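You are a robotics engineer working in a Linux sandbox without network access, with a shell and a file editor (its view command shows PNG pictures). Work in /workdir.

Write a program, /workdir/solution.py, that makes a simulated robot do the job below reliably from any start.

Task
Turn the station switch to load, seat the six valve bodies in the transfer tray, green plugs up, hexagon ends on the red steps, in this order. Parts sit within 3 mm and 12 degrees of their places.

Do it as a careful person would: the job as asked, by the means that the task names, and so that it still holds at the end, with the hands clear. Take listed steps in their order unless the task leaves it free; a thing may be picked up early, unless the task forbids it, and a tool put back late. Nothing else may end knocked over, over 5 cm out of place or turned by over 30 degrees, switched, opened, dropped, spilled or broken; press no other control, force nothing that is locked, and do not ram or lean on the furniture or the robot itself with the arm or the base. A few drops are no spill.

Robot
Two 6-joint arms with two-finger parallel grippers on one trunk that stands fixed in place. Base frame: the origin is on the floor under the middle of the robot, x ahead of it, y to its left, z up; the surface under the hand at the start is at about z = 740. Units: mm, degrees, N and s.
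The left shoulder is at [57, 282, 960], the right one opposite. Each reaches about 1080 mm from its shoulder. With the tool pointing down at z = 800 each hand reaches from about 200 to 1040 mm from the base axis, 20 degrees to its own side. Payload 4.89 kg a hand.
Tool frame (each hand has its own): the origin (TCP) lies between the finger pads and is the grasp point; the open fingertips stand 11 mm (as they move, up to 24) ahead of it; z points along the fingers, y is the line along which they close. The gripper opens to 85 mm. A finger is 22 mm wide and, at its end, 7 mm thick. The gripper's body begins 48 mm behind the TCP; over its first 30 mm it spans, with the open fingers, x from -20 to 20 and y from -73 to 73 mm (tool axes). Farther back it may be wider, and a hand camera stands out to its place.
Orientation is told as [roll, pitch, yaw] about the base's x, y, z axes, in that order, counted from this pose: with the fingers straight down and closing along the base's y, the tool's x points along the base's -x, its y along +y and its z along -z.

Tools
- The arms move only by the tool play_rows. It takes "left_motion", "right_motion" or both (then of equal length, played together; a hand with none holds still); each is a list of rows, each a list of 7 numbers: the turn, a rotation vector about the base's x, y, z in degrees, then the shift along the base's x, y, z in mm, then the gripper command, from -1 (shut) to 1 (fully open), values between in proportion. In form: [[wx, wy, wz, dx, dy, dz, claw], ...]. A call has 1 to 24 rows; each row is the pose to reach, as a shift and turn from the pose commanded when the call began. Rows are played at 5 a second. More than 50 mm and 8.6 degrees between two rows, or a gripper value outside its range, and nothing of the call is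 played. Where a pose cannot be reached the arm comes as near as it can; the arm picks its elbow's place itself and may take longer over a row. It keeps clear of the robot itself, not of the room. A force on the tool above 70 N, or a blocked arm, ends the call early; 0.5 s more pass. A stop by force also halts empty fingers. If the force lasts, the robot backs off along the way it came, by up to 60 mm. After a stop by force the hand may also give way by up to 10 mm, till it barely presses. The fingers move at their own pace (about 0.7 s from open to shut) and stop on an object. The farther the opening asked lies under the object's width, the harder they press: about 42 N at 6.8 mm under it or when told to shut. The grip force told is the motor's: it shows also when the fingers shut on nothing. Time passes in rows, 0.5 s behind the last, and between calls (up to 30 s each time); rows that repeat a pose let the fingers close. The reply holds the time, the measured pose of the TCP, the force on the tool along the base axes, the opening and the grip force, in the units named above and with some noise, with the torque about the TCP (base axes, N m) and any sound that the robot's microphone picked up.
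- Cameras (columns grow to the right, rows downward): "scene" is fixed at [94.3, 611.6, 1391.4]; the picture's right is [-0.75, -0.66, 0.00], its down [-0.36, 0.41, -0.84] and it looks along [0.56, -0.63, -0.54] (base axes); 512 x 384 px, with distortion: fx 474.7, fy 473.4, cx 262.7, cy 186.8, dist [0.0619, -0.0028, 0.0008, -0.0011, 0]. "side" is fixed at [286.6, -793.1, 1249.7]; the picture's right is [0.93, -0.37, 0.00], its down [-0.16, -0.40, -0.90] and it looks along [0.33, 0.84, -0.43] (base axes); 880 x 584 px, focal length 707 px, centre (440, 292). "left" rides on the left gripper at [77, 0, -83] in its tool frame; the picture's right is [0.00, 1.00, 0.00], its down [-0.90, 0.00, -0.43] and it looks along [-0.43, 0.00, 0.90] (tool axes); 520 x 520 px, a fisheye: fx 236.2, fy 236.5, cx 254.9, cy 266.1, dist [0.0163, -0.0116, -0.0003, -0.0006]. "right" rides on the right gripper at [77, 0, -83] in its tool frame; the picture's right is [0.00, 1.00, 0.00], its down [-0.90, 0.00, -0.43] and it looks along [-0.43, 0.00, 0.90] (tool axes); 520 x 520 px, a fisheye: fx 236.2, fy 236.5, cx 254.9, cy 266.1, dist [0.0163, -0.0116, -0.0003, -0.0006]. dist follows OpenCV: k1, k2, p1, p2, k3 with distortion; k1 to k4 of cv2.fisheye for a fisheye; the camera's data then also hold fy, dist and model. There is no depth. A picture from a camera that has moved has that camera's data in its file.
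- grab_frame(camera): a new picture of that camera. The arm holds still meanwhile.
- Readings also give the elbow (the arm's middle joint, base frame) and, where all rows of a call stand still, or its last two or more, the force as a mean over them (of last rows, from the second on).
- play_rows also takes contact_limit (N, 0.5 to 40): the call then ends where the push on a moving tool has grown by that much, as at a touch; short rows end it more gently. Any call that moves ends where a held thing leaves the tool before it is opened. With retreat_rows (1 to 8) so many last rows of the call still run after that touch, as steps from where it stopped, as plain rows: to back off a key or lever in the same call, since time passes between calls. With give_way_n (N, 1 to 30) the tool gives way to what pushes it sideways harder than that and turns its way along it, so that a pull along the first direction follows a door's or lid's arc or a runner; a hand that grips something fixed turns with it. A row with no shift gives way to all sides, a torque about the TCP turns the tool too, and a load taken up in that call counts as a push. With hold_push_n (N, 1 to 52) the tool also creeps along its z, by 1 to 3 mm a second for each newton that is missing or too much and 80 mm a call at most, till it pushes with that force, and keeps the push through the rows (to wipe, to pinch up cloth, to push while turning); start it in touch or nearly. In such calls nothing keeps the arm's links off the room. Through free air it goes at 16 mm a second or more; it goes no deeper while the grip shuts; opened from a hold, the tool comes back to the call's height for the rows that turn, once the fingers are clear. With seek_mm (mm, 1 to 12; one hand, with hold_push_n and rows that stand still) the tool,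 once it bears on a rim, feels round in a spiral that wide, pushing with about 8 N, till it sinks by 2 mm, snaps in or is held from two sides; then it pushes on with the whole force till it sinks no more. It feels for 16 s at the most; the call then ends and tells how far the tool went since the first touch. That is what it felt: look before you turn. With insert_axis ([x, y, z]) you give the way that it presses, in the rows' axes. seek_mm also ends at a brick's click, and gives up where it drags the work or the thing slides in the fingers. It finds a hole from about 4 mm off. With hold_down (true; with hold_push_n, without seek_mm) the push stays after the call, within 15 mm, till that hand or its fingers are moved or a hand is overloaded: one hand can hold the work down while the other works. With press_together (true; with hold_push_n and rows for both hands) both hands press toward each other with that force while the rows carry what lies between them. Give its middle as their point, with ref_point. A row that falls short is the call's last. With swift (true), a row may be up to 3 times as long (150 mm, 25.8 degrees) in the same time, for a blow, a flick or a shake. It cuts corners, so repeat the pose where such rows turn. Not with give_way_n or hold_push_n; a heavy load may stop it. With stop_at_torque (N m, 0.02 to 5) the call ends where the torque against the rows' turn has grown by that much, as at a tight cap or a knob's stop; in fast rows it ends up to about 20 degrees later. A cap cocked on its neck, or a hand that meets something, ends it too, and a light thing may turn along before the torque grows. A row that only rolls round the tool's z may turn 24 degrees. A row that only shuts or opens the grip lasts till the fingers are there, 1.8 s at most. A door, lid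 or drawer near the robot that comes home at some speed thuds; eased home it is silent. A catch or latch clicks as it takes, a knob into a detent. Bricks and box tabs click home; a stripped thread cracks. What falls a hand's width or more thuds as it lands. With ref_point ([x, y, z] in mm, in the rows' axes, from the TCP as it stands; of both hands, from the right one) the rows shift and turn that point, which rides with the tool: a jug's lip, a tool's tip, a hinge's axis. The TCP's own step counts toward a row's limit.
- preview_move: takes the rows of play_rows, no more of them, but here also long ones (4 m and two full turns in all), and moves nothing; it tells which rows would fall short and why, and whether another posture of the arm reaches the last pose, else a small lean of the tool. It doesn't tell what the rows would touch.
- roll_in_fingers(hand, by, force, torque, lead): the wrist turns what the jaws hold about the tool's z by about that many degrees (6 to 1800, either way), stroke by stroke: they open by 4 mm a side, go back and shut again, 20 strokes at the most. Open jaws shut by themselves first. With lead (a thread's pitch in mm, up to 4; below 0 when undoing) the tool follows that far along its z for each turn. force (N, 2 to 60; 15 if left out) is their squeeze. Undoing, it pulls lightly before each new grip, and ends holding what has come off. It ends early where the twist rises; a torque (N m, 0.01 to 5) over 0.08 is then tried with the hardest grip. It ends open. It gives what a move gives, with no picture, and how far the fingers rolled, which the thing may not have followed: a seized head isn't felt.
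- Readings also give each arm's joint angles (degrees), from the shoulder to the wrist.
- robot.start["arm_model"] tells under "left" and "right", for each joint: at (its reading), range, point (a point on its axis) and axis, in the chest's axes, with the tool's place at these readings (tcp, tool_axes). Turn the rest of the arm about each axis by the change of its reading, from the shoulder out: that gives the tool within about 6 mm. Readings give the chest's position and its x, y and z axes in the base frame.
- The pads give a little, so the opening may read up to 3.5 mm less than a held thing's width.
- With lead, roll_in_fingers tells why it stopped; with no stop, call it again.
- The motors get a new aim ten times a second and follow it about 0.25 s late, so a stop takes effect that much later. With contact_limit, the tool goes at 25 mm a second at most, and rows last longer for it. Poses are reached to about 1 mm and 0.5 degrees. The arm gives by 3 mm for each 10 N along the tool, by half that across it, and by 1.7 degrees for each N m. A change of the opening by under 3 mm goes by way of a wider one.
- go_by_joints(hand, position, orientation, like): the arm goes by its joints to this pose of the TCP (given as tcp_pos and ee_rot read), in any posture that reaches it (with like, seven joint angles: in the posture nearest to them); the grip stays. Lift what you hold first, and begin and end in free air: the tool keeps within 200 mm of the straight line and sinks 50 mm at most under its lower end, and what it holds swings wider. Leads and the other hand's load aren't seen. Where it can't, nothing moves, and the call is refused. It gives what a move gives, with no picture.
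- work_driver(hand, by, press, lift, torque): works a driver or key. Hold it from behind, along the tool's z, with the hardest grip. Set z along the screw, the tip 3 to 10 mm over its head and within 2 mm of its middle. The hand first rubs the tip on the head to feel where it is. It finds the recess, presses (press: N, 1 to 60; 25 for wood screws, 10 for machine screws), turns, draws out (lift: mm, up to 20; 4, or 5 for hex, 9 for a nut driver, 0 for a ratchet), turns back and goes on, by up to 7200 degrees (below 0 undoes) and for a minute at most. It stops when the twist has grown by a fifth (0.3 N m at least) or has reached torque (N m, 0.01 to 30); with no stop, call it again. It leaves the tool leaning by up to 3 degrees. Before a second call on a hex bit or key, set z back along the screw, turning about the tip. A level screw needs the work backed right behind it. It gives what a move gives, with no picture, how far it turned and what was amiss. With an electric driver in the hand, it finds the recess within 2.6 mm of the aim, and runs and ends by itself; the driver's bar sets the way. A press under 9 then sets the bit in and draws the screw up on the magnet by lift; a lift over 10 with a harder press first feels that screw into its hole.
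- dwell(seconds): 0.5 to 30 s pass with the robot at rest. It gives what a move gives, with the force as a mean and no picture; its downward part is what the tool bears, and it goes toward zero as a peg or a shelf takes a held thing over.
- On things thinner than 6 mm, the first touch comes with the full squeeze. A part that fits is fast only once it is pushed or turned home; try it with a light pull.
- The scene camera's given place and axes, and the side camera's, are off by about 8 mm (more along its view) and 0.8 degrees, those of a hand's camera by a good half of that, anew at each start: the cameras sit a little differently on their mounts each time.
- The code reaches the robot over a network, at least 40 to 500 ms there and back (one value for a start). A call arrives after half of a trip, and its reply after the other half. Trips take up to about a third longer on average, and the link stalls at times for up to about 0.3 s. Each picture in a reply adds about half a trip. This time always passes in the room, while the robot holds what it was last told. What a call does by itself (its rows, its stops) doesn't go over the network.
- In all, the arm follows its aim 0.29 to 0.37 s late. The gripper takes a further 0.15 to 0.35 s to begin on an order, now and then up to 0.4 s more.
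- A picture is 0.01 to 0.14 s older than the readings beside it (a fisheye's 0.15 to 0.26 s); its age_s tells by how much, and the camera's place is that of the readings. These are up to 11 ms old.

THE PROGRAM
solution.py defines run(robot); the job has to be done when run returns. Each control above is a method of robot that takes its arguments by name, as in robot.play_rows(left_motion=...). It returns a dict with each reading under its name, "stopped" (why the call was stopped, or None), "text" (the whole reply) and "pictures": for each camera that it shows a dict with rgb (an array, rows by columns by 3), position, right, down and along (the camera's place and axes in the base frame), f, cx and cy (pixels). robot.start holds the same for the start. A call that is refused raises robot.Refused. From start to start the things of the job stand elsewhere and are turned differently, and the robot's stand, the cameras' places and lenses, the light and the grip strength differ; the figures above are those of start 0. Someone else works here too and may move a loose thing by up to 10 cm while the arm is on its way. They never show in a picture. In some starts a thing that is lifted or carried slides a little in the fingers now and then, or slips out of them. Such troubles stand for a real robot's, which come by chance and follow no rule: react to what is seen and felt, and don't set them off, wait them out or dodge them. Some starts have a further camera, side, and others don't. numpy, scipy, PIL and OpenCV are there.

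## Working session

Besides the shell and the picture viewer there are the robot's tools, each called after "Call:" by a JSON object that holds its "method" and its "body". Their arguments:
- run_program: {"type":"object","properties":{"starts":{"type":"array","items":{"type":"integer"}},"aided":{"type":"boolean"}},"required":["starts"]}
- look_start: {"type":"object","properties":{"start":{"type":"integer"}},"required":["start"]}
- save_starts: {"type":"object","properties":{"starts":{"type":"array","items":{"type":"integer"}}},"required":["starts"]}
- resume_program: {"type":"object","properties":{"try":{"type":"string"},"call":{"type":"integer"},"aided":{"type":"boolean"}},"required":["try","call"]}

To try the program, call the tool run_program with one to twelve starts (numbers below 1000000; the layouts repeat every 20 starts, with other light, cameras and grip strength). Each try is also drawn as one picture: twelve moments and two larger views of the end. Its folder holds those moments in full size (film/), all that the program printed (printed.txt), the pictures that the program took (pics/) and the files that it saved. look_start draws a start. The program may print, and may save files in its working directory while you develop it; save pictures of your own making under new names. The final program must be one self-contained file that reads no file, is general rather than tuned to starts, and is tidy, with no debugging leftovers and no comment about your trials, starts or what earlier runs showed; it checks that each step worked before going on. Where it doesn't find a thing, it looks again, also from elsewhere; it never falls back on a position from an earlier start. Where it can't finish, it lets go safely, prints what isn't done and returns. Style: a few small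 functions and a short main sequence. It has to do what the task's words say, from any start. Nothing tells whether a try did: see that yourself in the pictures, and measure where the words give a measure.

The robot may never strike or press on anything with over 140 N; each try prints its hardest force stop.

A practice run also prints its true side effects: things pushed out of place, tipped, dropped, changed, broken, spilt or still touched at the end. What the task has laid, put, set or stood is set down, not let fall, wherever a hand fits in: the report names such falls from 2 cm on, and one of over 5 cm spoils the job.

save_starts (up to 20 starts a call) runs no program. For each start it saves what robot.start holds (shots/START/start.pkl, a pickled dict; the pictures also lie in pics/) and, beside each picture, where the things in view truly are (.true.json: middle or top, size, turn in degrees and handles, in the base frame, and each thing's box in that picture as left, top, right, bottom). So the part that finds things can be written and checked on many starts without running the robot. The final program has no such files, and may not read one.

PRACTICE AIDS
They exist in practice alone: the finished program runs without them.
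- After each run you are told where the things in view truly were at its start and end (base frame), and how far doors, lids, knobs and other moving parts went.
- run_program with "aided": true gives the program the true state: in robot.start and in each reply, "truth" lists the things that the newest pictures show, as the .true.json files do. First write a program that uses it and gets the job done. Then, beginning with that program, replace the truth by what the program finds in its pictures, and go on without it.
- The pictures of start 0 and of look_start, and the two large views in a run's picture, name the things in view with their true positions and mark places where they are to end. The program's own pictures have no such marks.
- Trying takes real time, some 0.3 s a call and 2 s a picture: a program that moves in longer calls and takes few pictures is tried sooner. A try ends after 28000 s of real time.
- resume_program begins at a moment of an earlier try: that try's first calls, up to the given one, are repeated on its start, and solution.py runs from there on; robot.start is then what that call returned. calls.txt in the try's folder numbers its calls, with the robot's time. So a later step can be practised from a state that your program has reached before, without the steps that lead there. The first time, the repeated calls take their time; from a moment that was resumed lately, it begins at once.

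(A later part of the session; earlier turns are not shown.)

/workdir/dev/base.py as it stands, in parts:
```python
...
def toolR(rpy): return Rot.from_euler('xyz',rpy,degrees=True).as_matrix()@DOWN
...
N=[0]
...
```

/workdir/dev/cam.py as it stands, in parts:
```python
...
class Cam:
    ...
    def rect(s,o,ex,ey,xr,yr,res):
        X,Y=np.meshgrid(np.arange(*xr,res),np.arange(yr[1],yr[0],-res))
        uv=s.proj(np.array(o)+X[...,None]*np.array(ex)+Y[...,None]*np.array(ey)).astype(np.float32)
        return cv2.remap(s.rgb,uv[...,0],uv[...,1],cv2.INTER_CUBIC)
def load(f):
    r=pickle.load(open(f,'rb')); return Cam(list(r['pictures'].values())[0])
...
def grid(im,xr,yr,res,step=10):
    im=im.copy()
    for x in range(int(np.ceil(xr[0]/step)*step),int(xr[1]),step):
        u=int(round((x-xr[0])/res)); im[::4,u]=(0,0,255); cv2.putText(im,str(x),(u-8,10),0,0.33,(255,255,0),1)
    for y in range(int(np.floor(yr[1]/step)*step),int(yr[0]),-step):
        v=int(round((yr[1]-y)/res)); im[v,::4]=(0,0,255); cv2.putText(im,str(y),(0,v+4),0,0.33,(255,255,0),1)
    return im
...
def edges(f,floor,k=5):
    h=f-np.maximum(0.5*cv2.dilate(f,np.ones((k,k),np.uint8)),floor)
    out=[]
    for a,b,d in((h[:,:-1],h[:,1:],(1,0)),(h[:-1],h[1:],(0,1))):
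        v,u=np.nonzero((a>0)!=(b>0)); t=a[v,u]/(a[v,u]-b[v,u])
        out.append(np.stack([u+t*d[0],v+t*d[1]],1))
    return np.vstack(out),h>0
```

```bash
cd /workdir; f=runs/005_start0/printed.txt; grep -v -E '^(go|snap)' $f | sed "s/'size': \[54.0, 43.0, 59.0\], //" | cut -c1-130 | head -44
python3 - <<'E'
import sys; sys.path.insert(0,'dev')
from cam import *
from base import toolR
P=[eval(l[5:].replace('] ','], ')) for l in open('runs/005_start0/printed.txt') if l.startswith('POSE')]
ims=[]
for i,(p,rpy,w) in enumerate(P):
    C=load(f'runs/005_start0/snap{i:03d}.pkl'); R=toolR(rpy); xr=(-120,120); yr=(-50,230); res=.48
    C.rgb=(255*(C.rgb/255.)**.55).astype(np.uint8)
    ims.append(grid(C.rect(p,R[:,0] if i==0 else R[:,1],-R[:,2],xr,yr,res),xr,yr,res,20))
cv2.imwrite('m.png',np.hstack(ims)[...,::-1])
E
```

```text
POSE [446.4, -381.6, 966.5] [-25.3, 0.0, -21.3] 85.0
POSE [449.2, -382.5, 965.0] [-0.1, -25.3, -111.5] 85.0
POSE [449.2, -382.5, 965.0] [-0.1, -25.3, -111.5] 62.6
POSE [449.2, -382.5, 965.0] [-0.1, -25.3, -111.5] 41.8
touch [559.2, -100.3, 750.9] 85.1 [0.1, 0.5, 1.5] True
touch [560.1, -99.0, 758.4] 62.5 [0.5, -0.3, 1.5] True
touch [561.0, -100.5, 762.2] 42.1 [0.2, 0.3, 0.5] True
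touch [559.6, -100.2, 764.0] 9.0 [0.2, -0.8, 0.6] True
roll before {'centre': [562.0, -243.0, 769.0], 'yaw': 117.0, 'tilt': 0, 'foot_top_z': [740.0, 799.0]}
touch [561.4, -235.2, 771.1] 76.4 [-0.6, 0.3, 0.1] False
grip -1 [561.3, -235.1, 771.3] [17.0, -0.3, 117.0] w 43.3 41.3 F [-0.2, -0.1, 0.9] [0.0, -0.01, 0.0] t 58.3 None
roll {'centre': [562.0, -243.0, 770.0], 'yaw': 117.0, 'tilt': 0, 'foot_top_z': [740.0, 799.0]}
roll {'centre': [562.0, -243.0, 810.0], 'yaw': 117.0, 'tilt': 0, 'foot_top_z': [781.0, 840.0]}
touch [562.0, -235.8, 771.3] 43.3 [0.2, -0.3, -2.3] True
roll touch {'centre': [563.0, -244.0, 770.0], 'yaw': 117.0, 'tilt': 0, 'foot_top_z': [740.0, 799.0]}
grip 0.8 [562.0, -235.9, 771.4] [17.0, -0.3, 117.0] w 76.3 0.1 F [0.9, -0.4, 0.1] [-0.01, -0.03, -0.02] t 67.8 None
roll left {'centre': [563.0, -244.0, 769.0], 'yaw': 117.0, 'tilt': 0, 'foot_top_z': [740.0, 799.0]}
end before {'centre': [563.0, -244.0, 769.0], 'yaw': 117.0, 'tilt': 0, 'foot_top_z': [740.0, 799.0]}
touch [557.6, -246.5, 775.0] 76.3 [1.1, 0.6, 0.6] False
grip -1 [557.7, -246.5, 775.1] [-0.2, -25.3, 27.0] w 53.8 41.8 F [0.6, -0.3, -0.6] [-0.02, -0.01, 0.02] t 86.2 None
end {'centre': [563.0, -244.0, 769.0], 'yaw': 117.0, 'tilt': 0, 'foot_top_z': [740.0, 799.0]}
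end {'centre': [565.0, -241.0, 808.0], 'yaw': 117.0, 'tilt': 0, 'foot_top_z': [778.0, 837.0]}
touch [558.5, -246.0, 775.2] 53.8 [-0.1, -0.2, -2.6] True
end touch {'centre': [563.0, -244.0, 770.0], 'yaw': 117.0, 'tilt': 0, 'foot_top_z': [740.0, 799.0]}
grip 0.8 [558.0, -246.5, 775.4] [-0.2, -25.3, 27.0] w 76.9 0.0 F [-0.4, -0.8, 1.3] [0.0, 0.0, -0.02] t 95.8 None
end left {'centre': [563.0, -244.0, 769.0], 'yaw': 117.0, 'tilt': 0, 'foot_top_z': [740.0, 799.0]}
stab4 before {'centre': [563.0, -244.0, 769.0], 'yaw': 117.0, 'tilt': 0, 'foot_top_z': [740.0, 799.0]}
touch [558.4, -237.8, 775.1] 76.9 [-0.2, -0.2, 0.1] False
grip -1 [558.6, -237.8, 775.4] [0.1, 0.0, 116.8] w 42.0 41.6 F [0.8, -0.5, -0.6] [0.01, -0.02, 0.0] t 114.1 None
stab4 {'centre': [562.0, -244.0, 770.0], 'yaw': 117.0, 'tilt': 1, 'foot_top_z': [740.0, 799.0]}
stab4 {'centre': [564.0, -244.0, 810.0], 'yaw': 117.0, 'tilt': 1, 'foot_top_z': [780.0, 840.0]}
touch [558.8, -238.2, 775.5] 42.0 [-0.5, 0.4, -3.2] True
stab4 touch {'centre': [561.0, -244.0, 770.0], 'yaw': 117.0, 'tilt': 5, 'foot_top_z': [739.0, 801.0]}
grip 0.8 [558.1, -237.6, 775.5] [4.0, 0.0, 116.8] w 76.3 0.0 F [-0.3, -1.0, 0.1] [-0.01, -0.01, -0.01] t 124.7 None
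stab4 left {'centre': [559.0, -245.0, 769.0], 'yaw': 117.0, 'tilt': 0, 'foot_top_z': [740.0, 799.0]}
stab8 before {'centre': [559.0, -245.0, 769.0], 'yaw': 117.0, 'tilt': 0, 'foot_top_z': [740.0, 799.0]}
touch [555.1, -238.1, 774.8] 76.3 [-0.8, 0.9, 0.1] False
grip -1 [555.3, -238.3, 774.5] [0.0, 0.1, 117.3] w 41.9 41.6 F [0.2, 0.2, -0.8] [0.03, -0.04, -0.03] t 141.9 None
stab8 {'centre': [559.0, -246.0, 770.0], 'yaw': 117.0, 'tilt': 0, 'foot_top_z': [740.0, 799.0]}
stab8 {'centre': [558.0, -245.0, 810.0], 'yaw': 117.0, 'tilt': 0, 'foot_top_z': [781.0, 840.0]}
touch [556.4, -236.6, 775.1] 41.9 [0.2, -0.5, -1.4] True
stab8 touch {'centre': [559.0, -244.0, 770.0], 'yaw': 117.0, 'tilt': 8, 'foot_top_z': [738.0, 802.0]}
grip 0.8 [556.0, -236.8, 775.1] [8.0, 0.1, 117.3] w 76.5 0.1 F [0.7, -0.2, -1.1] [-0.01, 0.0, -0.01] t 152.4 None
stab8 left {'centre': [555.0, -246.0, 769.0], 'yaw': 117.0, 'tilt': 0, 'foot_top_z': [740.0, 799.0]}
```

View /workdir/m.png

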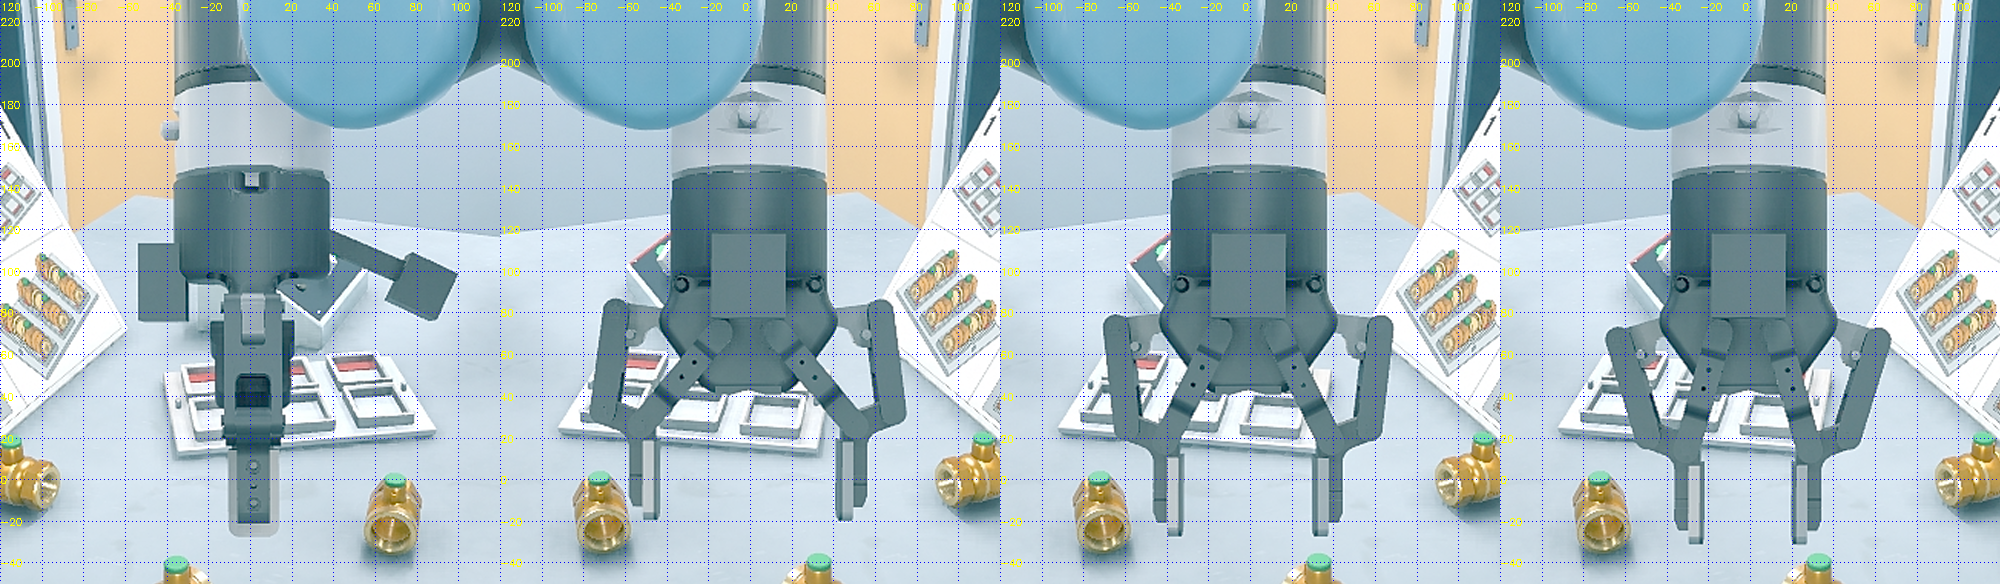

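```bash
cd /workdir; mkdir -p src; cat > src/a_shapes.py <<'E'
"""Turn the station switch to LOAD, then seat the six valve bodies in the transfer tray.

Everything is found with the hand cameras, by fitting the outlines of known shapes to colour edges.
Poses are 4 x 4 matrices; units are mm, degrees and N.
"""
import itertools
from collections import namedtuple

import cv2
import numpy as np
from scipy.spatial import ConvexHull
from scipy.spatial.transform import Rotation

inv = np.linalg.inv
norm = np.linalg.norm


class Trouble(Exception):
    """A step did not work out."""


# ---------------------------------------------------------------- poses

def shift(x=0.0, y=0.0, z=0.0):
    pose = np.eye(4)
    pose[:3, 3] = x, y, z
    return pose


def turn(x=0.0, y=0.0, z=0.0):
    pose = np.eye(4)
    pose[:3, :3] = cv2.Rodrigues(np.radians([x, y, z]))[0]
    return pose


def nudged(pose, step):
    """The pose shifted by step[:3] and turned about its own origin by step[3:], along the outer axes."""
    moved = turn(*step[3:]) @ pose
    moved[:3, 3] = pose[:3, 3] + step[:3]
    return moved


def step_between(start, end):
    spin = Rotation.from_matrix(end[:3, :3] @ start[:3, :3].T).as_rotvec(degrees=True)
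    return np.r_[end[:3, 3] - start[:3, 3], spin]


def alike(a, b, mm, degrees):
    step = step_between(a, b)
    return norm(step[:3]) < mm and norm(step[3:]) < degrees


def placed(pose, points):
    return points @ pose[:3, :3].T + pose[:3, 3]


def unit(vectors):
    return vectors / (norm(vectors, axis=-1, keepdims=True) + 1e-12)


def lean(tool):
    """Angle between the fingers and straight down."""
    return np.degrees(np.arccos(np.clip(-tool[..., 2, 2], -1, 1)))


# ---------------------------------------------------------------- shapes, each a set of convex parts

def box(xs, ys, zs):
    return np.array(list(itertools.product(xs, ys, zs)), float)


def rings(*profile, corners=16):
    """Points on circles about the x axis, from (x, radius) pairs."""
    angles = np.arange(corners) * 2 * np.pi / corners
    return np.array([(x, r * np.cos(a), r * np.sin(a)) for x, r in profile for a in angles])


def post(x, y, *profile):
    """Like rings, about an upright axis through (x, y)."""
    return rings(*profile, corners=12)[:, [1, 2, 0]] + [x, y, 0]


def slab(half_width, *corners):
    """A polygon of (y, z) corners drawn out along x, as points along its rim."""
    rim = [np.linspace(a, b, 1 + int(norm(np.subtract(a, b)) / 9), endpoint=False)
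           for a, b in zip(corners, corners[1:] + corners[:1])]
    return np.array([(x, y, z) for y, z in np.vstack(rim) for x in (-half_width, 0, half_width)])


TABLE = 740.0
DOWN = turn(y=180)

# Valve: origin in the middle of the bore, x from the hexagon to the round end, z towards the plug.
PLUG = post(6.1, 0, (34.3, 8.3), (37.1, 8.3), (37.9, 7.5))
STEM = post(6.1, 0, (10, 8.4), (34.3, 8.4))
BARREL = rings((-13.8, 14), (-10.8, 17.8), (-3.2, 20.3), (26.6, 20.6), corners=20)
HEXAGON = np.vstack([rings((-26.6, 17.5)), rings((-25.1, 20.7), (-13.8, 20.7), corners=6)])
VALVE = {"brass": [HEXAGON, BARREL, STEM, PLUG], "green": [PLUG]}
VALVE_BULK = [rings((-27, 21.5), (0, 21.5), (27, 21.5), corners=12), post(6.1, 0, (20, 9), (38, 9))]
UPRIGHT = shift(z=21)
AT_REST = [UPRIGHT, UPRIGHT @ turn(x=112), UPRIGHT @ turn(x=-112), shift(z=27) @ turn(y=90), shift(z=27) @ turn(y=-90)]

# Tray: origin on the table. A seat is the pose of a valve in its pocket, hexagon outwards on the red step.
SEATS = [turn(z=row) @ shift(x, -36.6, 31) @ turn(z=90) for row in (0, 180) for x in (-75.8, 0, 75.8)]
TRAY = {"red": [placed(seat, box((-27.8, -12.9), (-21.8, 21.8), (-21, -19.5))) for seat in SEATS]}
TRAY_OPENINGS = [placed(seat, box((-27.8, 27.8), (-21.8, 21.8), [-12.3])) for seat in SEATS]
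TRAY_MARKS = {**TRAY, "green": [placed(seat, PLUG) for seat in SEATS]}
TRAY_BULK = [box((-122, 122), (-80, 80), (0, 10)), box((-118, 118), (-70, 70), (0, 19))]

# Switch box: origin on the table under the knob. On its face x runs down the slope and z into the box.
FACE = shift(z=56) @ turn(y=-32) @ DOWN
RUN_LAMP, LOAD_LAMP = (placed(FACE, post(0, y, (0, 7.2), (-2, 7.2))) for y in (58, -58))
STRIPE = placed(FACE, box((-125, 40), (83.5, 90), [0]))
BOX_AT_RUN = {"green": [RUN_LAMP], "red": [STRIPE]}
BOX_AT_LOAD = {"brass": [LOAD_LAMP], "red": [STRIPE]}
BOX_BULK = [np.vstack([placed(FACE, box((-132, 47), (-93, 93), [0])), box((-40, 112), (-93, 93), [0])])]
KNOB_BULK = [placed(FACE, post(0, 0, (0, 24), (-25, 24)))]
RUN_ANGLE, LOAD_ANGLE = -40, 40

# Instruction board: origin in the middle of its lower edge. On its sheet x runs upwards and y to the left.
SHEET = turn(y=-63)
BOARD_DOTS = ([(up, -right) for up in (48, 88) for right in (53, 100, 147)]
              + [(100, 144), (88, 100), (77, 55), (113, 85), (103, 41)])
BOARD = {"green": [placed(SHEET, post(x, y, (0, 5))) for x, y in BOARD_DOTS],
         "brass": [placed(SHEET, box((up - 17, up + 17), (-right - 13, 13 - right), [0]))
                   for up in (43, 93) for right in (53, 100, 147)]}
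BOARD_PRINT = [placed(SHEET, box((18, 300), (-212, 212), [0]))]
BOARD_BULK = [np.vstack([placed(SHEET, box((0, 300), (-212, 212), [0])), box([195], (-212, 212), [0])])]

# Hand, in the tool's frame.
HAND_BODY = [slab(20, (-20, -47), (20, -47), (40, -80), (-40, -80)),
             slab(38, (-38, -95), (38, -95), (38, -190), (-38, -190)),
             box((-56, -32), (-18, 0, 18), (-80, -100, -120)),
             np.array([(x, y, z) for x, z in ((66, -88), (78, -83), (90, -78), (100, -100), (77, -112), (55, -112))
                       for y in (-14, 0, 14)], float)]


def fingertip(opening):
    """How far the fingertips stand ahead of the grasp point."""
    return np.interp(opening, [9, 42, 62.5, 85], [24, 22.2, 18.4, 11])


def fingers(opening):
    y, z = opening / 2, fingertip(opening)
    pad = slab(11, (y, z), (y + 7.5, z), (y + 13, z - 7), (y + 13, z - 38), (y, z - 38))
    links = slab(15, (y, z - 38), (y + 13, z - 38), (y + 32, z - 43), (72, -76), (60, -86), (8, -70))
    return [part * [1, side, 1] for part in (pad, links) for side in (1, -1)]


E
cat > src/b_vision.py <<'E'
# ---------------------------------------------------------------- pictures

ON_TABLE = np.array([30, 30, 0, 0, 0, 30.0])  # how far a fit may move a pose: x, y, z and the turns about them
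ANYHOW = np.array([30, 30, 8, 15, 15, 30.0])
IN_GRIP = np.array([8, 0.5, 4, 4, 20, 3.0])

Found = namedtuple("Found", "score pose")


def colour_edges(strength, floor):
    """Where a colour is, and the points of its outline to a fraction of a pixel."""
    level = strength - np.maximum(0.5 * cv2.dilate(strength, np.ones((5, 5), np.uint8)), floor)
    points = []
    for a, b, (du, dv) in ((level[:, :-1], level[:, 1:], (1, 0)), (level[:-1], level[1:], (0, 1))):
        v, u = np.nonzero((a > 0) != (b > 0))
        part = a[v, u] / (a[v, u] - b[v, u])
        points.append(np.c_[u + part * du, v + part * dv])
    return level > 0, np.vstack(points)


def without_holes(mask, largest):
    _, labels, stats, _ = cv2.connectedComponentsWithStats((~mask).astype(np.uint8), connectivity=4)
    return mask | (stats[labels, cv2.CC_STAT_AREA] < largest)


def outline_gap(rays, parts):
    """The angle by which each ray misses the nearest convex part, negative inside; in the camera's frame."""
    gaps = []
    for points in parts:
        ahead = unit(points.sum(0))
        mirror = unit(ahead + [0, 0, 1])
        flat = (points - 2 * np.outer(points @ mirror, mirror))[:, :2] / (points @ ahead)[:, None]
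        order = cv2.convexHull(flat.astype(np.float32), returnPoints=False)[:, 0]
        gaps.append((rays @ unit(np.cross(points[np.roll(order, -1)], points[order])).T).max(1))
    return np.min(gaps, 0)


class View:
    """One picture of a hand's fisheye camera, taken apart into colours."""

    def __init__(self, hand, picture):
        self.hand, self.lens, self.tool = hand, picture, hand.pose
        self.rays = self.rays_at(np.dstack(np.indices(picture["rgb"].shape[:2])[::-1]))
        red, green, blue = cv2.split(cv2.GaussianBlur(picture["rgb"].astype(np.float32), (0, 0), 0.6))
        self.hidden = self.covered(self.tool, fingers(hand.opening) + HAND_BODY[:1], 3) | (self.rays[..., 2] < 0.49)
        self.masks, self.edges = {}, {}
        for colour, strength, floor in (("brass", green - blue, 6 + 0.12 * green),
                                        ("green", np.minimum(green - red, 2.5 * (green - blue)), 14 + 0.2 * green),
                                        ("red", red + blue - 2 * green, 25)):
            mask, points = colour_edges(strength, floor)
            self.masks[colour] = without_holes(mask, 300)
            spots = tuple(np.round(points).astype(int).T[::-1])
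            inner = cv2.erode(self.masks[colour].astype(np.uint8), np.ones((3, 3))) > 0
            self.edges[colour] = self.rays_at(points[~(self.hidden | inner)[spots]])

    @property
    def camera(self):
        return self.tool @ self.hand.mount

    def bend(self, angle):
        return 1 + sum(k * angle ** (2 * n + 2) for n, k in enumerate(self.lens["dist"]))

    def rays_at(self, pixels):
        flat = (pixels - np.array([self.lens["cx"], self.lens["cy"]])) / [self.lens["f"], self.lens["fy"]]
        angle = bent = np.minimum(norm(flat, axis=-1, keepdims=True), 1.3)
        for _ in range(3):
            angle = bent / self.bend(angle)
        return np.concatenate([unit(flat) * np.sin(angle), np.cos(angle)], -1)

    def shows(self, colour, points):
        """Whether the picture has this colour at these points of the room."""
        ray = unit(placed(inv(self.camera), points))
        angle = np.minimum(np.arccos(ray[..., 2:]), 1.3)
        flat = unit(ray[..., :2]) * angle * self.bend(angle)
        pixels = np.round(flat * [self.lens["f"], self.lens["fy"]] + [self.lens["cx"], self.lens["cy"]]).astype(int)
        u, v = np.moveaxis(np.clip(pixels, 0, np.array(self.hidden.shape[::-1]) - 1), -1, 0)
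        return self.masks[colour][v, u]

    def gap(self, rays, pose, parts):
        """Pixels from these rays to the outline of the parts at this pose."""
        local = inv(self.camera) @ pose
        return self.lens["f"] * outline_gap(rays, [placed(local, part) for part in parts])

    def covered(self, pose, parts, margin):
        return self.gap(self.rays.reshape(-1, 3), pose, parts).reshape(self.rays.shape[:2]) < margin

    def hit(self, rays, height):
        """Where rays come down to this height."""
        camera = self.camera
        rays = rays @ camera[:3, :3].T
        return camera[:3, 3] + rays * ((height - camera[2, 3]) / np.minimum(rays[..., 2], -0.05))[..., None]

    def around(self, rays, point, radius):
        """Which rays pass within this radius of a point."""
        local = placed(inv(self.camera), point)
        return rays @ local > np.sqrt(max(local @ local - radius ** 2, 0))

    def blobs(self, colour):
        _, _, stats, centres = cv2.connectedComponentsWithStats(self.masks[colour].astype(np.uint8))
        return self.rays_at(centres[1:][stats[1:, cv2.CC_STAT_AREA] >= 5])


# ---------------------------------------------------------------- fitting shapes to pictures

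def solve(misses, slack, reach):
    """The step, of about the size of slack, that brings most misses to zero; far misses count less and less."""
    free = np.nonzero(slack)[0]
    step = np.zeros(len(slack))
    for scale in np.geomspace(reach, 0.9, 9):
        miss = misses(step)
        slopes = np.array([(misses(step + 0.05 * probe) - miss) / 0.05 for probe in np.eye(len(slack))[free]])
        weighted = slopes / (1 + (miss / scale) ** 2) ** 2
        stiffness = slack[free] ** -2.0
        step[free] -= np.linalg.solve(weighted @ slopes.T + np.diag(stiffness), weighted @ miss + stiffness * step[free])
    return step


def matcher(shape, views, pose, reach):
    """A function that tells, for any pose of the shape, how far the edges near this pose miss its outline."""
    def gap(view, rays, at, colour):
        miss = view.gap(rays, at, shape[colour])
        return np.maximum(miss, view.gap(rays, at, TRAY_OPENINGS)) if shape is TRAY else miss

    near = [(view, view.edges[colour][abs(gap(view, view.edges[colour], pose, colour)) < 2.5 * reach], colour)
            for view in views for colour in shape]
    return lambda at: np.concatenate([gap(view, rays, at, colour) for view, rays, colour in near])


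def fit(shape, views, pose, slack=ON_TABLE, reach=5):
    misses = matcher(shape, views, pose, reach)
    return nudged(pose, solve(lambda step: misses(nudged(pose, step)), slack, reach))


def anchored(view, rays, anchor, attitude, yaws):
    """Poses on the table, one for each ray and yaw, that put a point of the shape on the ray."""
    turned = np.array([shift(z=TABLE) @ turn(z=yaw) @ attitude for yaw in yaws])
    points = turned[:, :3, :3] @ anchor + turned[:, :3, 3]
    poses = np.tile(turned, (len(rays), 1, 1, 1))
    poses[..., :3, 3] += view.hit(rays, points[0, 2])[:, None] - points
    return poses.reshape(-1, 4, 4)


def overlap(view, shape, poses, shrink=0.6):
    """For each pose, how many of the shape's parts lie on their colour."""
    total = np.zeros(len(poses))
    for colour, parts in shape.items():
        for part in parts:
            points = part.mean(0) + shrink * (part - part.mean(0))[::1 + len(part) // 16]
            total += view.shows(colour, points @ poses[:, :3, :3].transpose(0, 2, 1) + poses[:, None, :3, 3]).mean(1)
    return total


def within_reach(points):
    return (abs(points[..., 0] - 750) < 500) & (abs(points[..., 1]) < 700)


def locate(view, shape, yaws, least):
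    """The pose of a thing on the table of which at least so many coloured parts show, or None."""
    poses = np.vstack([anchored(view, view.blobs(colour), part.mean(0), np.eye(4), yaws)
                       for colour in shape.keys() & {"red", "green"} for part in shape[colour][:6]]
                      + [anchored(view, view.blobs("brass"), LOAD_LAMP.mean(0), np.eye(4), yaws)] * (shape is BOX_AT_LOAD))
    poses = poses[within_reach(poses[:, :3, 3])]
    if not len(poses):
        return None
    pose = fit(TRAY if shape is TRAY_MARKS else shape, [view], poses[overlap(view, shape, poses).argmax()], reach=3)
    return pose if overlap(view, shape, pose[None])[0] >= least else None


def likeness(view, pose):
    """How well a valve at this pose explains the picture: about 1 if it does, under 0.6 if it hardly does."""
    near = view.around(view.rays, pose[:3, 3], 48) & ~view.hidden
    rays, brass, green = view.rays[near], view.masks["brass"][near], view.masks["green"][near]
    gap = view.gap(rays, pose, VALVE["brass"])
    plug = view.gap(rays, pose, [PLUG]) < 0
    if (view.camera[:3, 3] - pose[:3, 3]) @ pose[:3, 2] < 0:
        plug &= view.gap(rays, pose, [HEXAGON, BARREL, STEM]) > 0
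    inside, rim = gap < 0, abs(gap) < 2
    whole = np.pi * (26 * view.lens["f"] / norm(pose[:3, 3] - view.camera[:3, 3])) ** 2
    if inside.sum() < 0.4 * whole:
        return 0.0
    wrong_plug = (plug != green)[gap < 2].sum() / max(plug.sum(), 0.05 * whole)
    return brass[inside].mean() - (brass != inside)[rim].mean() - 0.25 * min(wrong_plug, 2)


def best_valve(views, guesses, slack):
    reach = 1200 / norm(guesses[0][:3, 3] - views[0].camera[:3, 3])
    poses = [fit(VALVE, views, guess, slack, reach) for guess in guesses]
    return max((Found(np.mean([likeness(view, pose) for view in views]), pose) for pose in poses), key=lambda f: f.score)


def valve_guesses(view, ray, attitude):
    """The two likeliest poses, facing apart, of a valve in this attitude whose barrel lies on the ray."""
    yaws = range(0, 360, 15)
    plugs = view.blobs("green")
    plugs = plugs[view.around(plugs, view.hit(ray, TABLE + attitude[2, 3]), 50)]
    poses = np.vstack([anchored(view, ray[None], np.array([5.0, 0, 2]), attitude, yaws),
                       anchored(view, plugs, PLUG.mean(0), attitude, yaws)])
    barrel_there = view.gap(ray[None], np.eye(4), [BARREL]) if False else 0
    scores = overlap(view, {"brass": [HEXAGON, BARREL, BARREL, STEM]}, poses, 0.95) + 0.5 * overlap(view, {"green": [PLUG]}, poses)
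    scores -= 0.1 * np.maximum(norm(view.hit(ray, TABLE + attitude[2, 3]) - poses[:, :3, 3], axis=1) - 16, 0)
    first = poses[scores.argmax()]
    apart = (poses[:, :3, :3] * first[:3, :3]).sum((1, 2)) < 2.01
    return [first, poses[apart][scores[apart].argmax()]]


def valve_at(view, ray):
    """The valve whose barrel lies on this ray: upright if that fits well, else in whichever way fits best."""
    best = best_valve([view], valve_guesses(view, ray, UPRIGHT), ON_TABLE)
    if best.score < 0.8:
        guesses = [guess for attitude in AT_REST[1:] for guess in valve_guesses(view, ray, attitude)]
        best = max(best, best_valve([view], guesses, ON_TABLE), key=lambda f: f.score)
    return best


def find_valves(view, blanked):
    """All valves in the picture outside the blanked pixels, thickest patch of brass first."""
    spots = view.hit(view.rays, TABLE + 21)
    mm_per_pixel = norm(spots - view.camera[:3, 3], axis=-1) / view.lens["f"]
    brass = view.masks["brass"] & within_reach(spots) & ~blanked
    found = []
    for _ in range(12):
        thickness = cv2.distanceTransform(brass.astype(np.uint8), cv2.DIST_L2, 5) * mm_per_pixel
        peak = np.unravel_index(thickness.argmax(), thickness.shape)
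        if thickness[peak] < 10:
            break
        found.append(valve_at(view, view.rays[peak]))
        brass &= ~view.around(view.rays, spots[peak], 22)
        brass[brass] = view.gap(view.rays[brass], found[-1].pose, VALVE["brass"]) > 1
    return found


E
cat > dev/off.py <<'E'
import pickle,json,glob,time,sys,numpy as np,cv2
ns={}
import os
exec(compile(''.join(open(f).read() for f in sorted(glob.glob('/workdir/src/*.py'))),'sol','exec'),globals())
np.set_printoptions(precision=2,suppress=True,linewidth=170)
NOM=np.eye(4); NOM[:3,:3]=Rotation.from_matrix(np.array([[0,1,0],[-.9028,0,-.4301],[-.4301,0,.9028]]).T).as_matrix(); NOM[:3,3]=77,0,-83
class Stub: pass
def camT(P):
    T=np.eye(4); T[:3,:3]=Rotation.from_matrix(np.array([P['right'],P['down'],P['along']]).T).as_matrix(); T[:3,3]=P['position']; return T
def mkview(P,corr=np.zeros(6),opening=85):
    h=Stub(); h.pose=camT(P)@inv(NOM); h.mount=NOM@shift(*corr[:3])@turn(*corr[3:]); h.opening=opening
    return View(h,P)
def yaw(T): return np.degrees(np.arctan2(T[1,0],T[0,0]))
def wrap(a,p=360): return (a+p/2)%p-p/2
def things(s):
    th={}
    for f in glob.glob(f'/workdir/shots/{s}/pics/*.true.json'):
        for t in json.load(open(f))['things']: th[(t['name'],tuple(t['centre']))]=t
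    return list(th.values())
def draw(view,items,k=1):
    im=view.lens['rgb'].copy(); im[view.hidden]=im[view.hidden]//2+np.array([0,0,70],np.uint8)
    im=cv2.resize(im,None,fx=k,fy=k,interpolation=cv2.INTER_CUBIC)
    rays=view.rays_at((np.dstack(np.indices(im.shape[:2])[::-1])+.5)/k-.5).reshape(-1,3)
    for pose,parts,col in items:
        sel=np.nonzero(view.around(rays,pose[:3,3],max(norm(np.vstack(parts),axis=1))+5))[0]
        for p in parts:
            g=view.gap(rays[sel],pose,[p]); im.reshape(-1,3)[sel[abs(g)<.45/k]]=col
    return im
E
cat > dev/t1.py <<'E'
exec(open('dev/off.py').read())
for s in range(20):
    st=pickle.load(open(f'shots/{s}/start.pkl','rb')); th=things(s)
    for c in('right','left'):
        t0=time.time(); v=mkview(st['pictures'][c]); t1=time.time()
        T=locate(v,TRAY_MARKS,range(0,180,5),3); B=locate(v,BOX_AT_RUN,range(-30,31,3),1.4); L=locate(v,BOARD,range(-30,31,3),9); t2=time.time()
        tt=[t for t in th if 'tray' in t['name']][0]; sw=[t for t in th if 'switch' in t['name']][0]
        o=f'{s} {c[0]} '
        o+='tray '+('--' if T is None else f"{T[:2,3]-tt['centre'][:2]} {wrap(yaw(T)-tt['yaw'],180):.1f}")
        o+=' box '+('--' if B is None else f"{B[:2,3]-sw['pivot'][:2]} {yaw(B):.1f}")
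        o+=' board '+('--' if L is None else f"{L[:2,3].round()} {yaw(L):.1f} {overlap(v,BOARD,L[None])[0]:.1f}")
        if c=='right':
            bl=np.zeros_like(v.hidden) if L is None else v.covered(L,BOARD_PRINT,2)
            F=find_valves(v,bl); V=[t for t in th if 'valve' in t['name']]
            o+=' |'
            for f in F:
                t=min(V,key=lambda t:norm(f.pose[:2,3]-t['centre'][:2]))
                o+=f" {f.score:.2f}:{norm(f.pose[:2,3]-t['centre'][:2]):.0f}/{wrap(yaw(f.pose)-t['yaw']):.0f}"+('' if f.pose[2,2]>.9 else 'T')
        print(o,f'({t1-t0:.1f} {t2-t1:.1f} {time.time()-t2:.1f})')
E
OMP_NUM_THREADS=1 python3 dev/t1.py
```

```text
0 r tray [5.25 1.36] -0.3 box [6.06 2.77] 0.2 board -- | 0.58:834/12T 0.82:6/-2 0.71:5/-2 0.62:4/-7 0.76:6/2 0.54:5/-1 0.72:5/-2 0.08:154/-80T 0.20:159/169T 0.17:206/100T 0.20:388/-38 0.43:419/120T (0.4 0.6 7.7)
0 l tray [ 3.46 -0.3 ] -0.6 box [ 3.88 -2.07] -0.2 board -- (0.3 0.8 0.0)
1 r tray [-0.43  5.57] -0.8 box [-0.5 16.2] -1.8 board -- | 0.58:954/82T 0.64:941/88T 0.81:928/-91 0.91:6/0 0.85:2/-0 0.85:3/0 0.90:2/-1 0.91:5/-0 0.84:1/-1 0.25:458/87T 0.03:344/-77T 0.57:1064/26T (0.3 0.8 4.8)
1 l tray [-7.44  1.82] -0.5 box [-8.05  0.5 ] -1.0 board -- (0.4 0.8 0.0)
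2 r tray [ 1.32 -0.06] 0.3 box [ 2.23 -1.01] 0.1 board -- | 0.79:9/-3T 0.84:9/4 0.81:6/2 0.87:3/3 0.81:6/-2 0.78:4/-0 0.00:231/-90 0.00:247/75 0.00:235/75 0.00:129/151T 0.00:336/75 0.00:147/104 (0.3 0.7 5.8)
2 l tray [ 2.8  -2.78] 0.0 box [5.39 0.57] 0.2 board -- (0.3 0.4 0.0)
3 r tray [0.03 2.6 ] 0.1 box [3.99 6.56] 1.9 board -- | 0.59:864/-104T 0.78:1/5 0.58:840/-104T 0.78:3/-1 0.81:4/3 0.61:820/80T 0.78:2/-0 0.74:3/2 0.69:4/-2 0.61:897/97T 0.44:268/-101T 0.73:825/151T (0.2 0.4 8.6)
3 l tray [-3.37 -0.86] -0.5 box [-8.89 -8.82] 0.0 board -- (0.4 0.7 0.0)
4 r tray -- box [-4.   10.74] 0.6 board -- | 0.63:830/81T 0.58:852/81T 0.59:874/84T 0.80:3/2 0.78:4/-1 0.78:9/-1 0.81:5/2 0.81:4/3 0.00:10/173 0.18:282/170T 0.54:856/139T 0.00:280/76 (0.3 0.6 7.7)
4 l tray [ 1.46 -8.18] -0.8 box [-0.15 -7.27] 0.4 board -- (0.4 0.8 0.0)
5 r tray [-5.1   0.89] 0.0 box [-4.32  2.97] -1.2 board -- | 0.85:7/1 0.85:5/2 0.86:4/-2 0.84:8/-1 0.64:710/-163T 0.87:7/-1 0.24:141/95T 0.16:140/91T 0.17:194/-53T 0.24:123/39T 0.35:87/15T 0.00:6/109 (0.3 0.7 6.2)
5 l tray [ 0.99 -0.84] 0.6 box -- board -- (0.3 0.7 0.0)
6 r tray [-2.65  5.45] 1.3 box [-4.6   7.09] 1.3 board [940. -37.] 2.7 9.2 | 0.87:3/4 0.86:3/2 0.68:870/123T 0.76:3/1 0.59:848/-99T 0.81:2/-2 0.61:811/89T 0.81:1/0 0.79:2/-1 0.60:827/-99T (0.3 0.7 5.0)
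6 l tray [-4.58  6.78] 0.5 box [-10.78  -1.19] -7.9 board -- (0.3 0.7 0.0)
7 r tray [0.74 1.44] 0.7 box [-1.52  6.76] 1.4 board -- | 0.61:795/-47T 0.84:6/1 0.82:6/1 0.93:8/-1 0.60:796/45T 0.60:781/46T 0.74:3/0 0.68:8/2 0.70:775/41T 0.74:2/1 0.56:820/38T 0.04:184/-136T (0.3 0.6 7.7)
7 l tray [-1.71  4.63] 0.2 box -- board -- (0.4 0.7 0.0)
8 r tray [ 2.65 -1.68] 1.1 box [ 1.12 -1.35] 1.8 board -- | 0.59:860/-106T 0.57:909/-112T 0.59:891/72T 0.70:877/-108T 0.75:6/-5 0.42:11/-168 0.75:4/5 0.75:4/-5 0.61:3/2 0.56:5/-3 0.04:328/-132T 0.17:416/-124T (0.4 0.7 9.0)
8 l tray [-2.81 -5.45] -0.0 box [ -5.79 -10.91] -2.3 board -- (0.3 0.6 0.0)
9 r tray [ 1.04 -7.45] 0.2 box [  0.49 -12.99] 1.3 board -- | 0.00:847/157 0.60:795/160T 0.60:750/165T 0.71:717/147T 0.68:5/1 0.68:7/-1 0.73:6/-3 0.69:6/2 0.49:30/119T 0.59:5/-0 0.01:224/-42T 0.18:219/-12T (0.3 0.6 9.3)
9 l tray [ 3.79 -5.93] 0.5 box [ 2.17 -0.34] 0.7 board -- (0.4 0.8 0.0)
10 r tray [ 0.25 -5.63] -0.1 box [ 0.13 -9.78] 0.4 board -- | 0.00:664/145 0.53:615/-148T 0.61:608/146T 0.60:655/-63T 0.81:5/1 0.77:6/7 0.73:7/1 0.69:5/0 0.18:231/-167T 0.58:206/-1T 0.43:18/-171 0.00:685/175 (0.3 0.7 8.3)
10 l tray [ 0.52 -5.58] 0.8 box [-0.78 -3.03] 0.4 board -- (0.3 0.5 0.0)
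11 r tray [-1.08 -4.95] -0.9 box [  0.95 -12.68] -0.3 board -- | 0.66:754/102T 0.73:1/1 0.78:3/-0 0.72:4/-1 0.74:4/-0 0.58:799/-165T 0.77:2/0 0.77:3/1 0.60:778/-164T 0.00:462/-28 0.63:746/-86T 0.65:390/8 (0.3 0.5 7.4)
11 l tray [ 4.16 -0.53] -0.4 box [ 3.93 -1.95] -0.3 board -- (0.4 0.7 0.0)
12 r tray [-0.52  1.07] -0.8 box [-0.51  4.64] -0.8 board -- | 0.49:909/114T 0.57:891/103T 0.59:842/102T 0.67:3/2 0.84:3/-2 0.72:4/-2 0.66:3/1 0.68:4/0 0.77:4/1 0.45:996/164T 0.69:828/-12T 0.54:833/-9T (0.4 0.9 8.1)
12 l tray [-2.24 -3.93] -0.3 box [-1.3  -1.13] -0.1 board -- (0.3 0.5 0.0)
13 r tray [-8.38  2.06] -0.0 box [-12.8    5.22] 0.2 board -- | 0.83:6/1 0.82:5/2 0.73:9/-0 0.74:8/-2 0.82:7/1 0.82:6/-3 0.20:219/143T 0.00:276/-18 0.12:226/-15T 0.00:220/105 0.19:152/-28T 0.00:167/-110T (0.3 0.7 7.5)
13 l tray -- box [-10.35  -0.85] -0.0 board -- (0.4 0.6 0.0)
14 r tray [-2.48 -5.97] -0.6 box [ -5.54 -12.66] 0.0 board -- | 0.59:853/-121T 0.61:4/5 0.56:5/-6 0.77:7/5 0.64:6/-5 0.68:4/1 0.66:5/-7 -0.01:240/-54T 0.12:205/49T -0.04:129/-25T 0.00:466/179 -0.03:200/142T (0.3 0.7 10.1)
14 l tray [-2.7  2.7] -0.1 box -- board -- (0.3 0.7 0.0)
15 r tray [-2.89 -3.34] -0.7 box [ 0.64 -2.62] -0.1 board -- | 0.64:785/5T 0.80:8/2 0.86:9/-3 0.85:9/-0 0.78:7/-1 0.63:6/-1 0.75:7/5 -0.07:162/-94T 0.11:152/13T -0.03:97/111T 0.00:403/83 0.13:115/-57T (0.3 0.7 7.9)
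15 l tray [0.02 8.47] -0.0 box [-0.59  2.11] -0.1 board -- (0.4 0.7 0.0)
16 r tray [-4.13 -8.22] -0.4 box -- board -- | 0.55:797/142T 0.63:701/66T 0.56:779/150T 0.72:765/149T 0.67:8/-0 0.67:7/-2 0.74:9/2 0.74:5/-1 0.64:7/-2 -0.08:162/136T -0.08:177/163T -0.20:79/-151T (0.3 0.8 10.2)
16 l tray [3.2  3.23] -0.4 box -- board -- (0.4 0.7 0.0)
17 r tray [-11.71  -8.25] 0.2 box [-12.18 -14.6 ] -0.0 board -- | 0.55:788/99T 0.82:13/1 0.84:13/-2 0.77:13/-0 0.80:13/-1 0.77:13/-0 0.77:13/1 0.54:819/-106T 0.60:809/99T 0.62:798/-87T 0.00:434/-5 0.73:792/-93T (0.3 0.7 7.3)
17 l tray [-4.16 -6.56] -0.2 box [ -2.71 -10.33] -0.3 board -- (0.3 0.6 0.0)
18 r tray [-3.5   5.72] -0.3 box [-105.5  -503.31] 32.0 board -- | 0.82:736/83 0.80:3/-174 0.68:4/8 0.73:5/-4 0.72:6/-13 0.17:346/143T 0.00:151/-21 0.00:117/-141 -0.08:541/-16T 0.05:485/142T -0.01:438/-44T (0.3 0.5 7.1)
18 l tray [-1.76  5.82] 0.2 box [-3.95  5.45] 0.0 board -- (0.3 0.5 0.0)
19 r tray -- box [1.84 4.22] 0.2 board -- | 0.62:828/-34T 0.58:817/169T 0.79:2/0 0.82:3/-0 0.59:805/170T 0.85:4/-3 0.79:3/-1 0.71:798/-12T 0.75:4/0 0.75:2/-1 0.00:266/173 0.00:235/2 (0.3 0.7 8.3)
19 l tray [0.63 7.39] -0.1 box [1.67 2.79] -0.4 board -- (0.4 0.7 0.0)
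```

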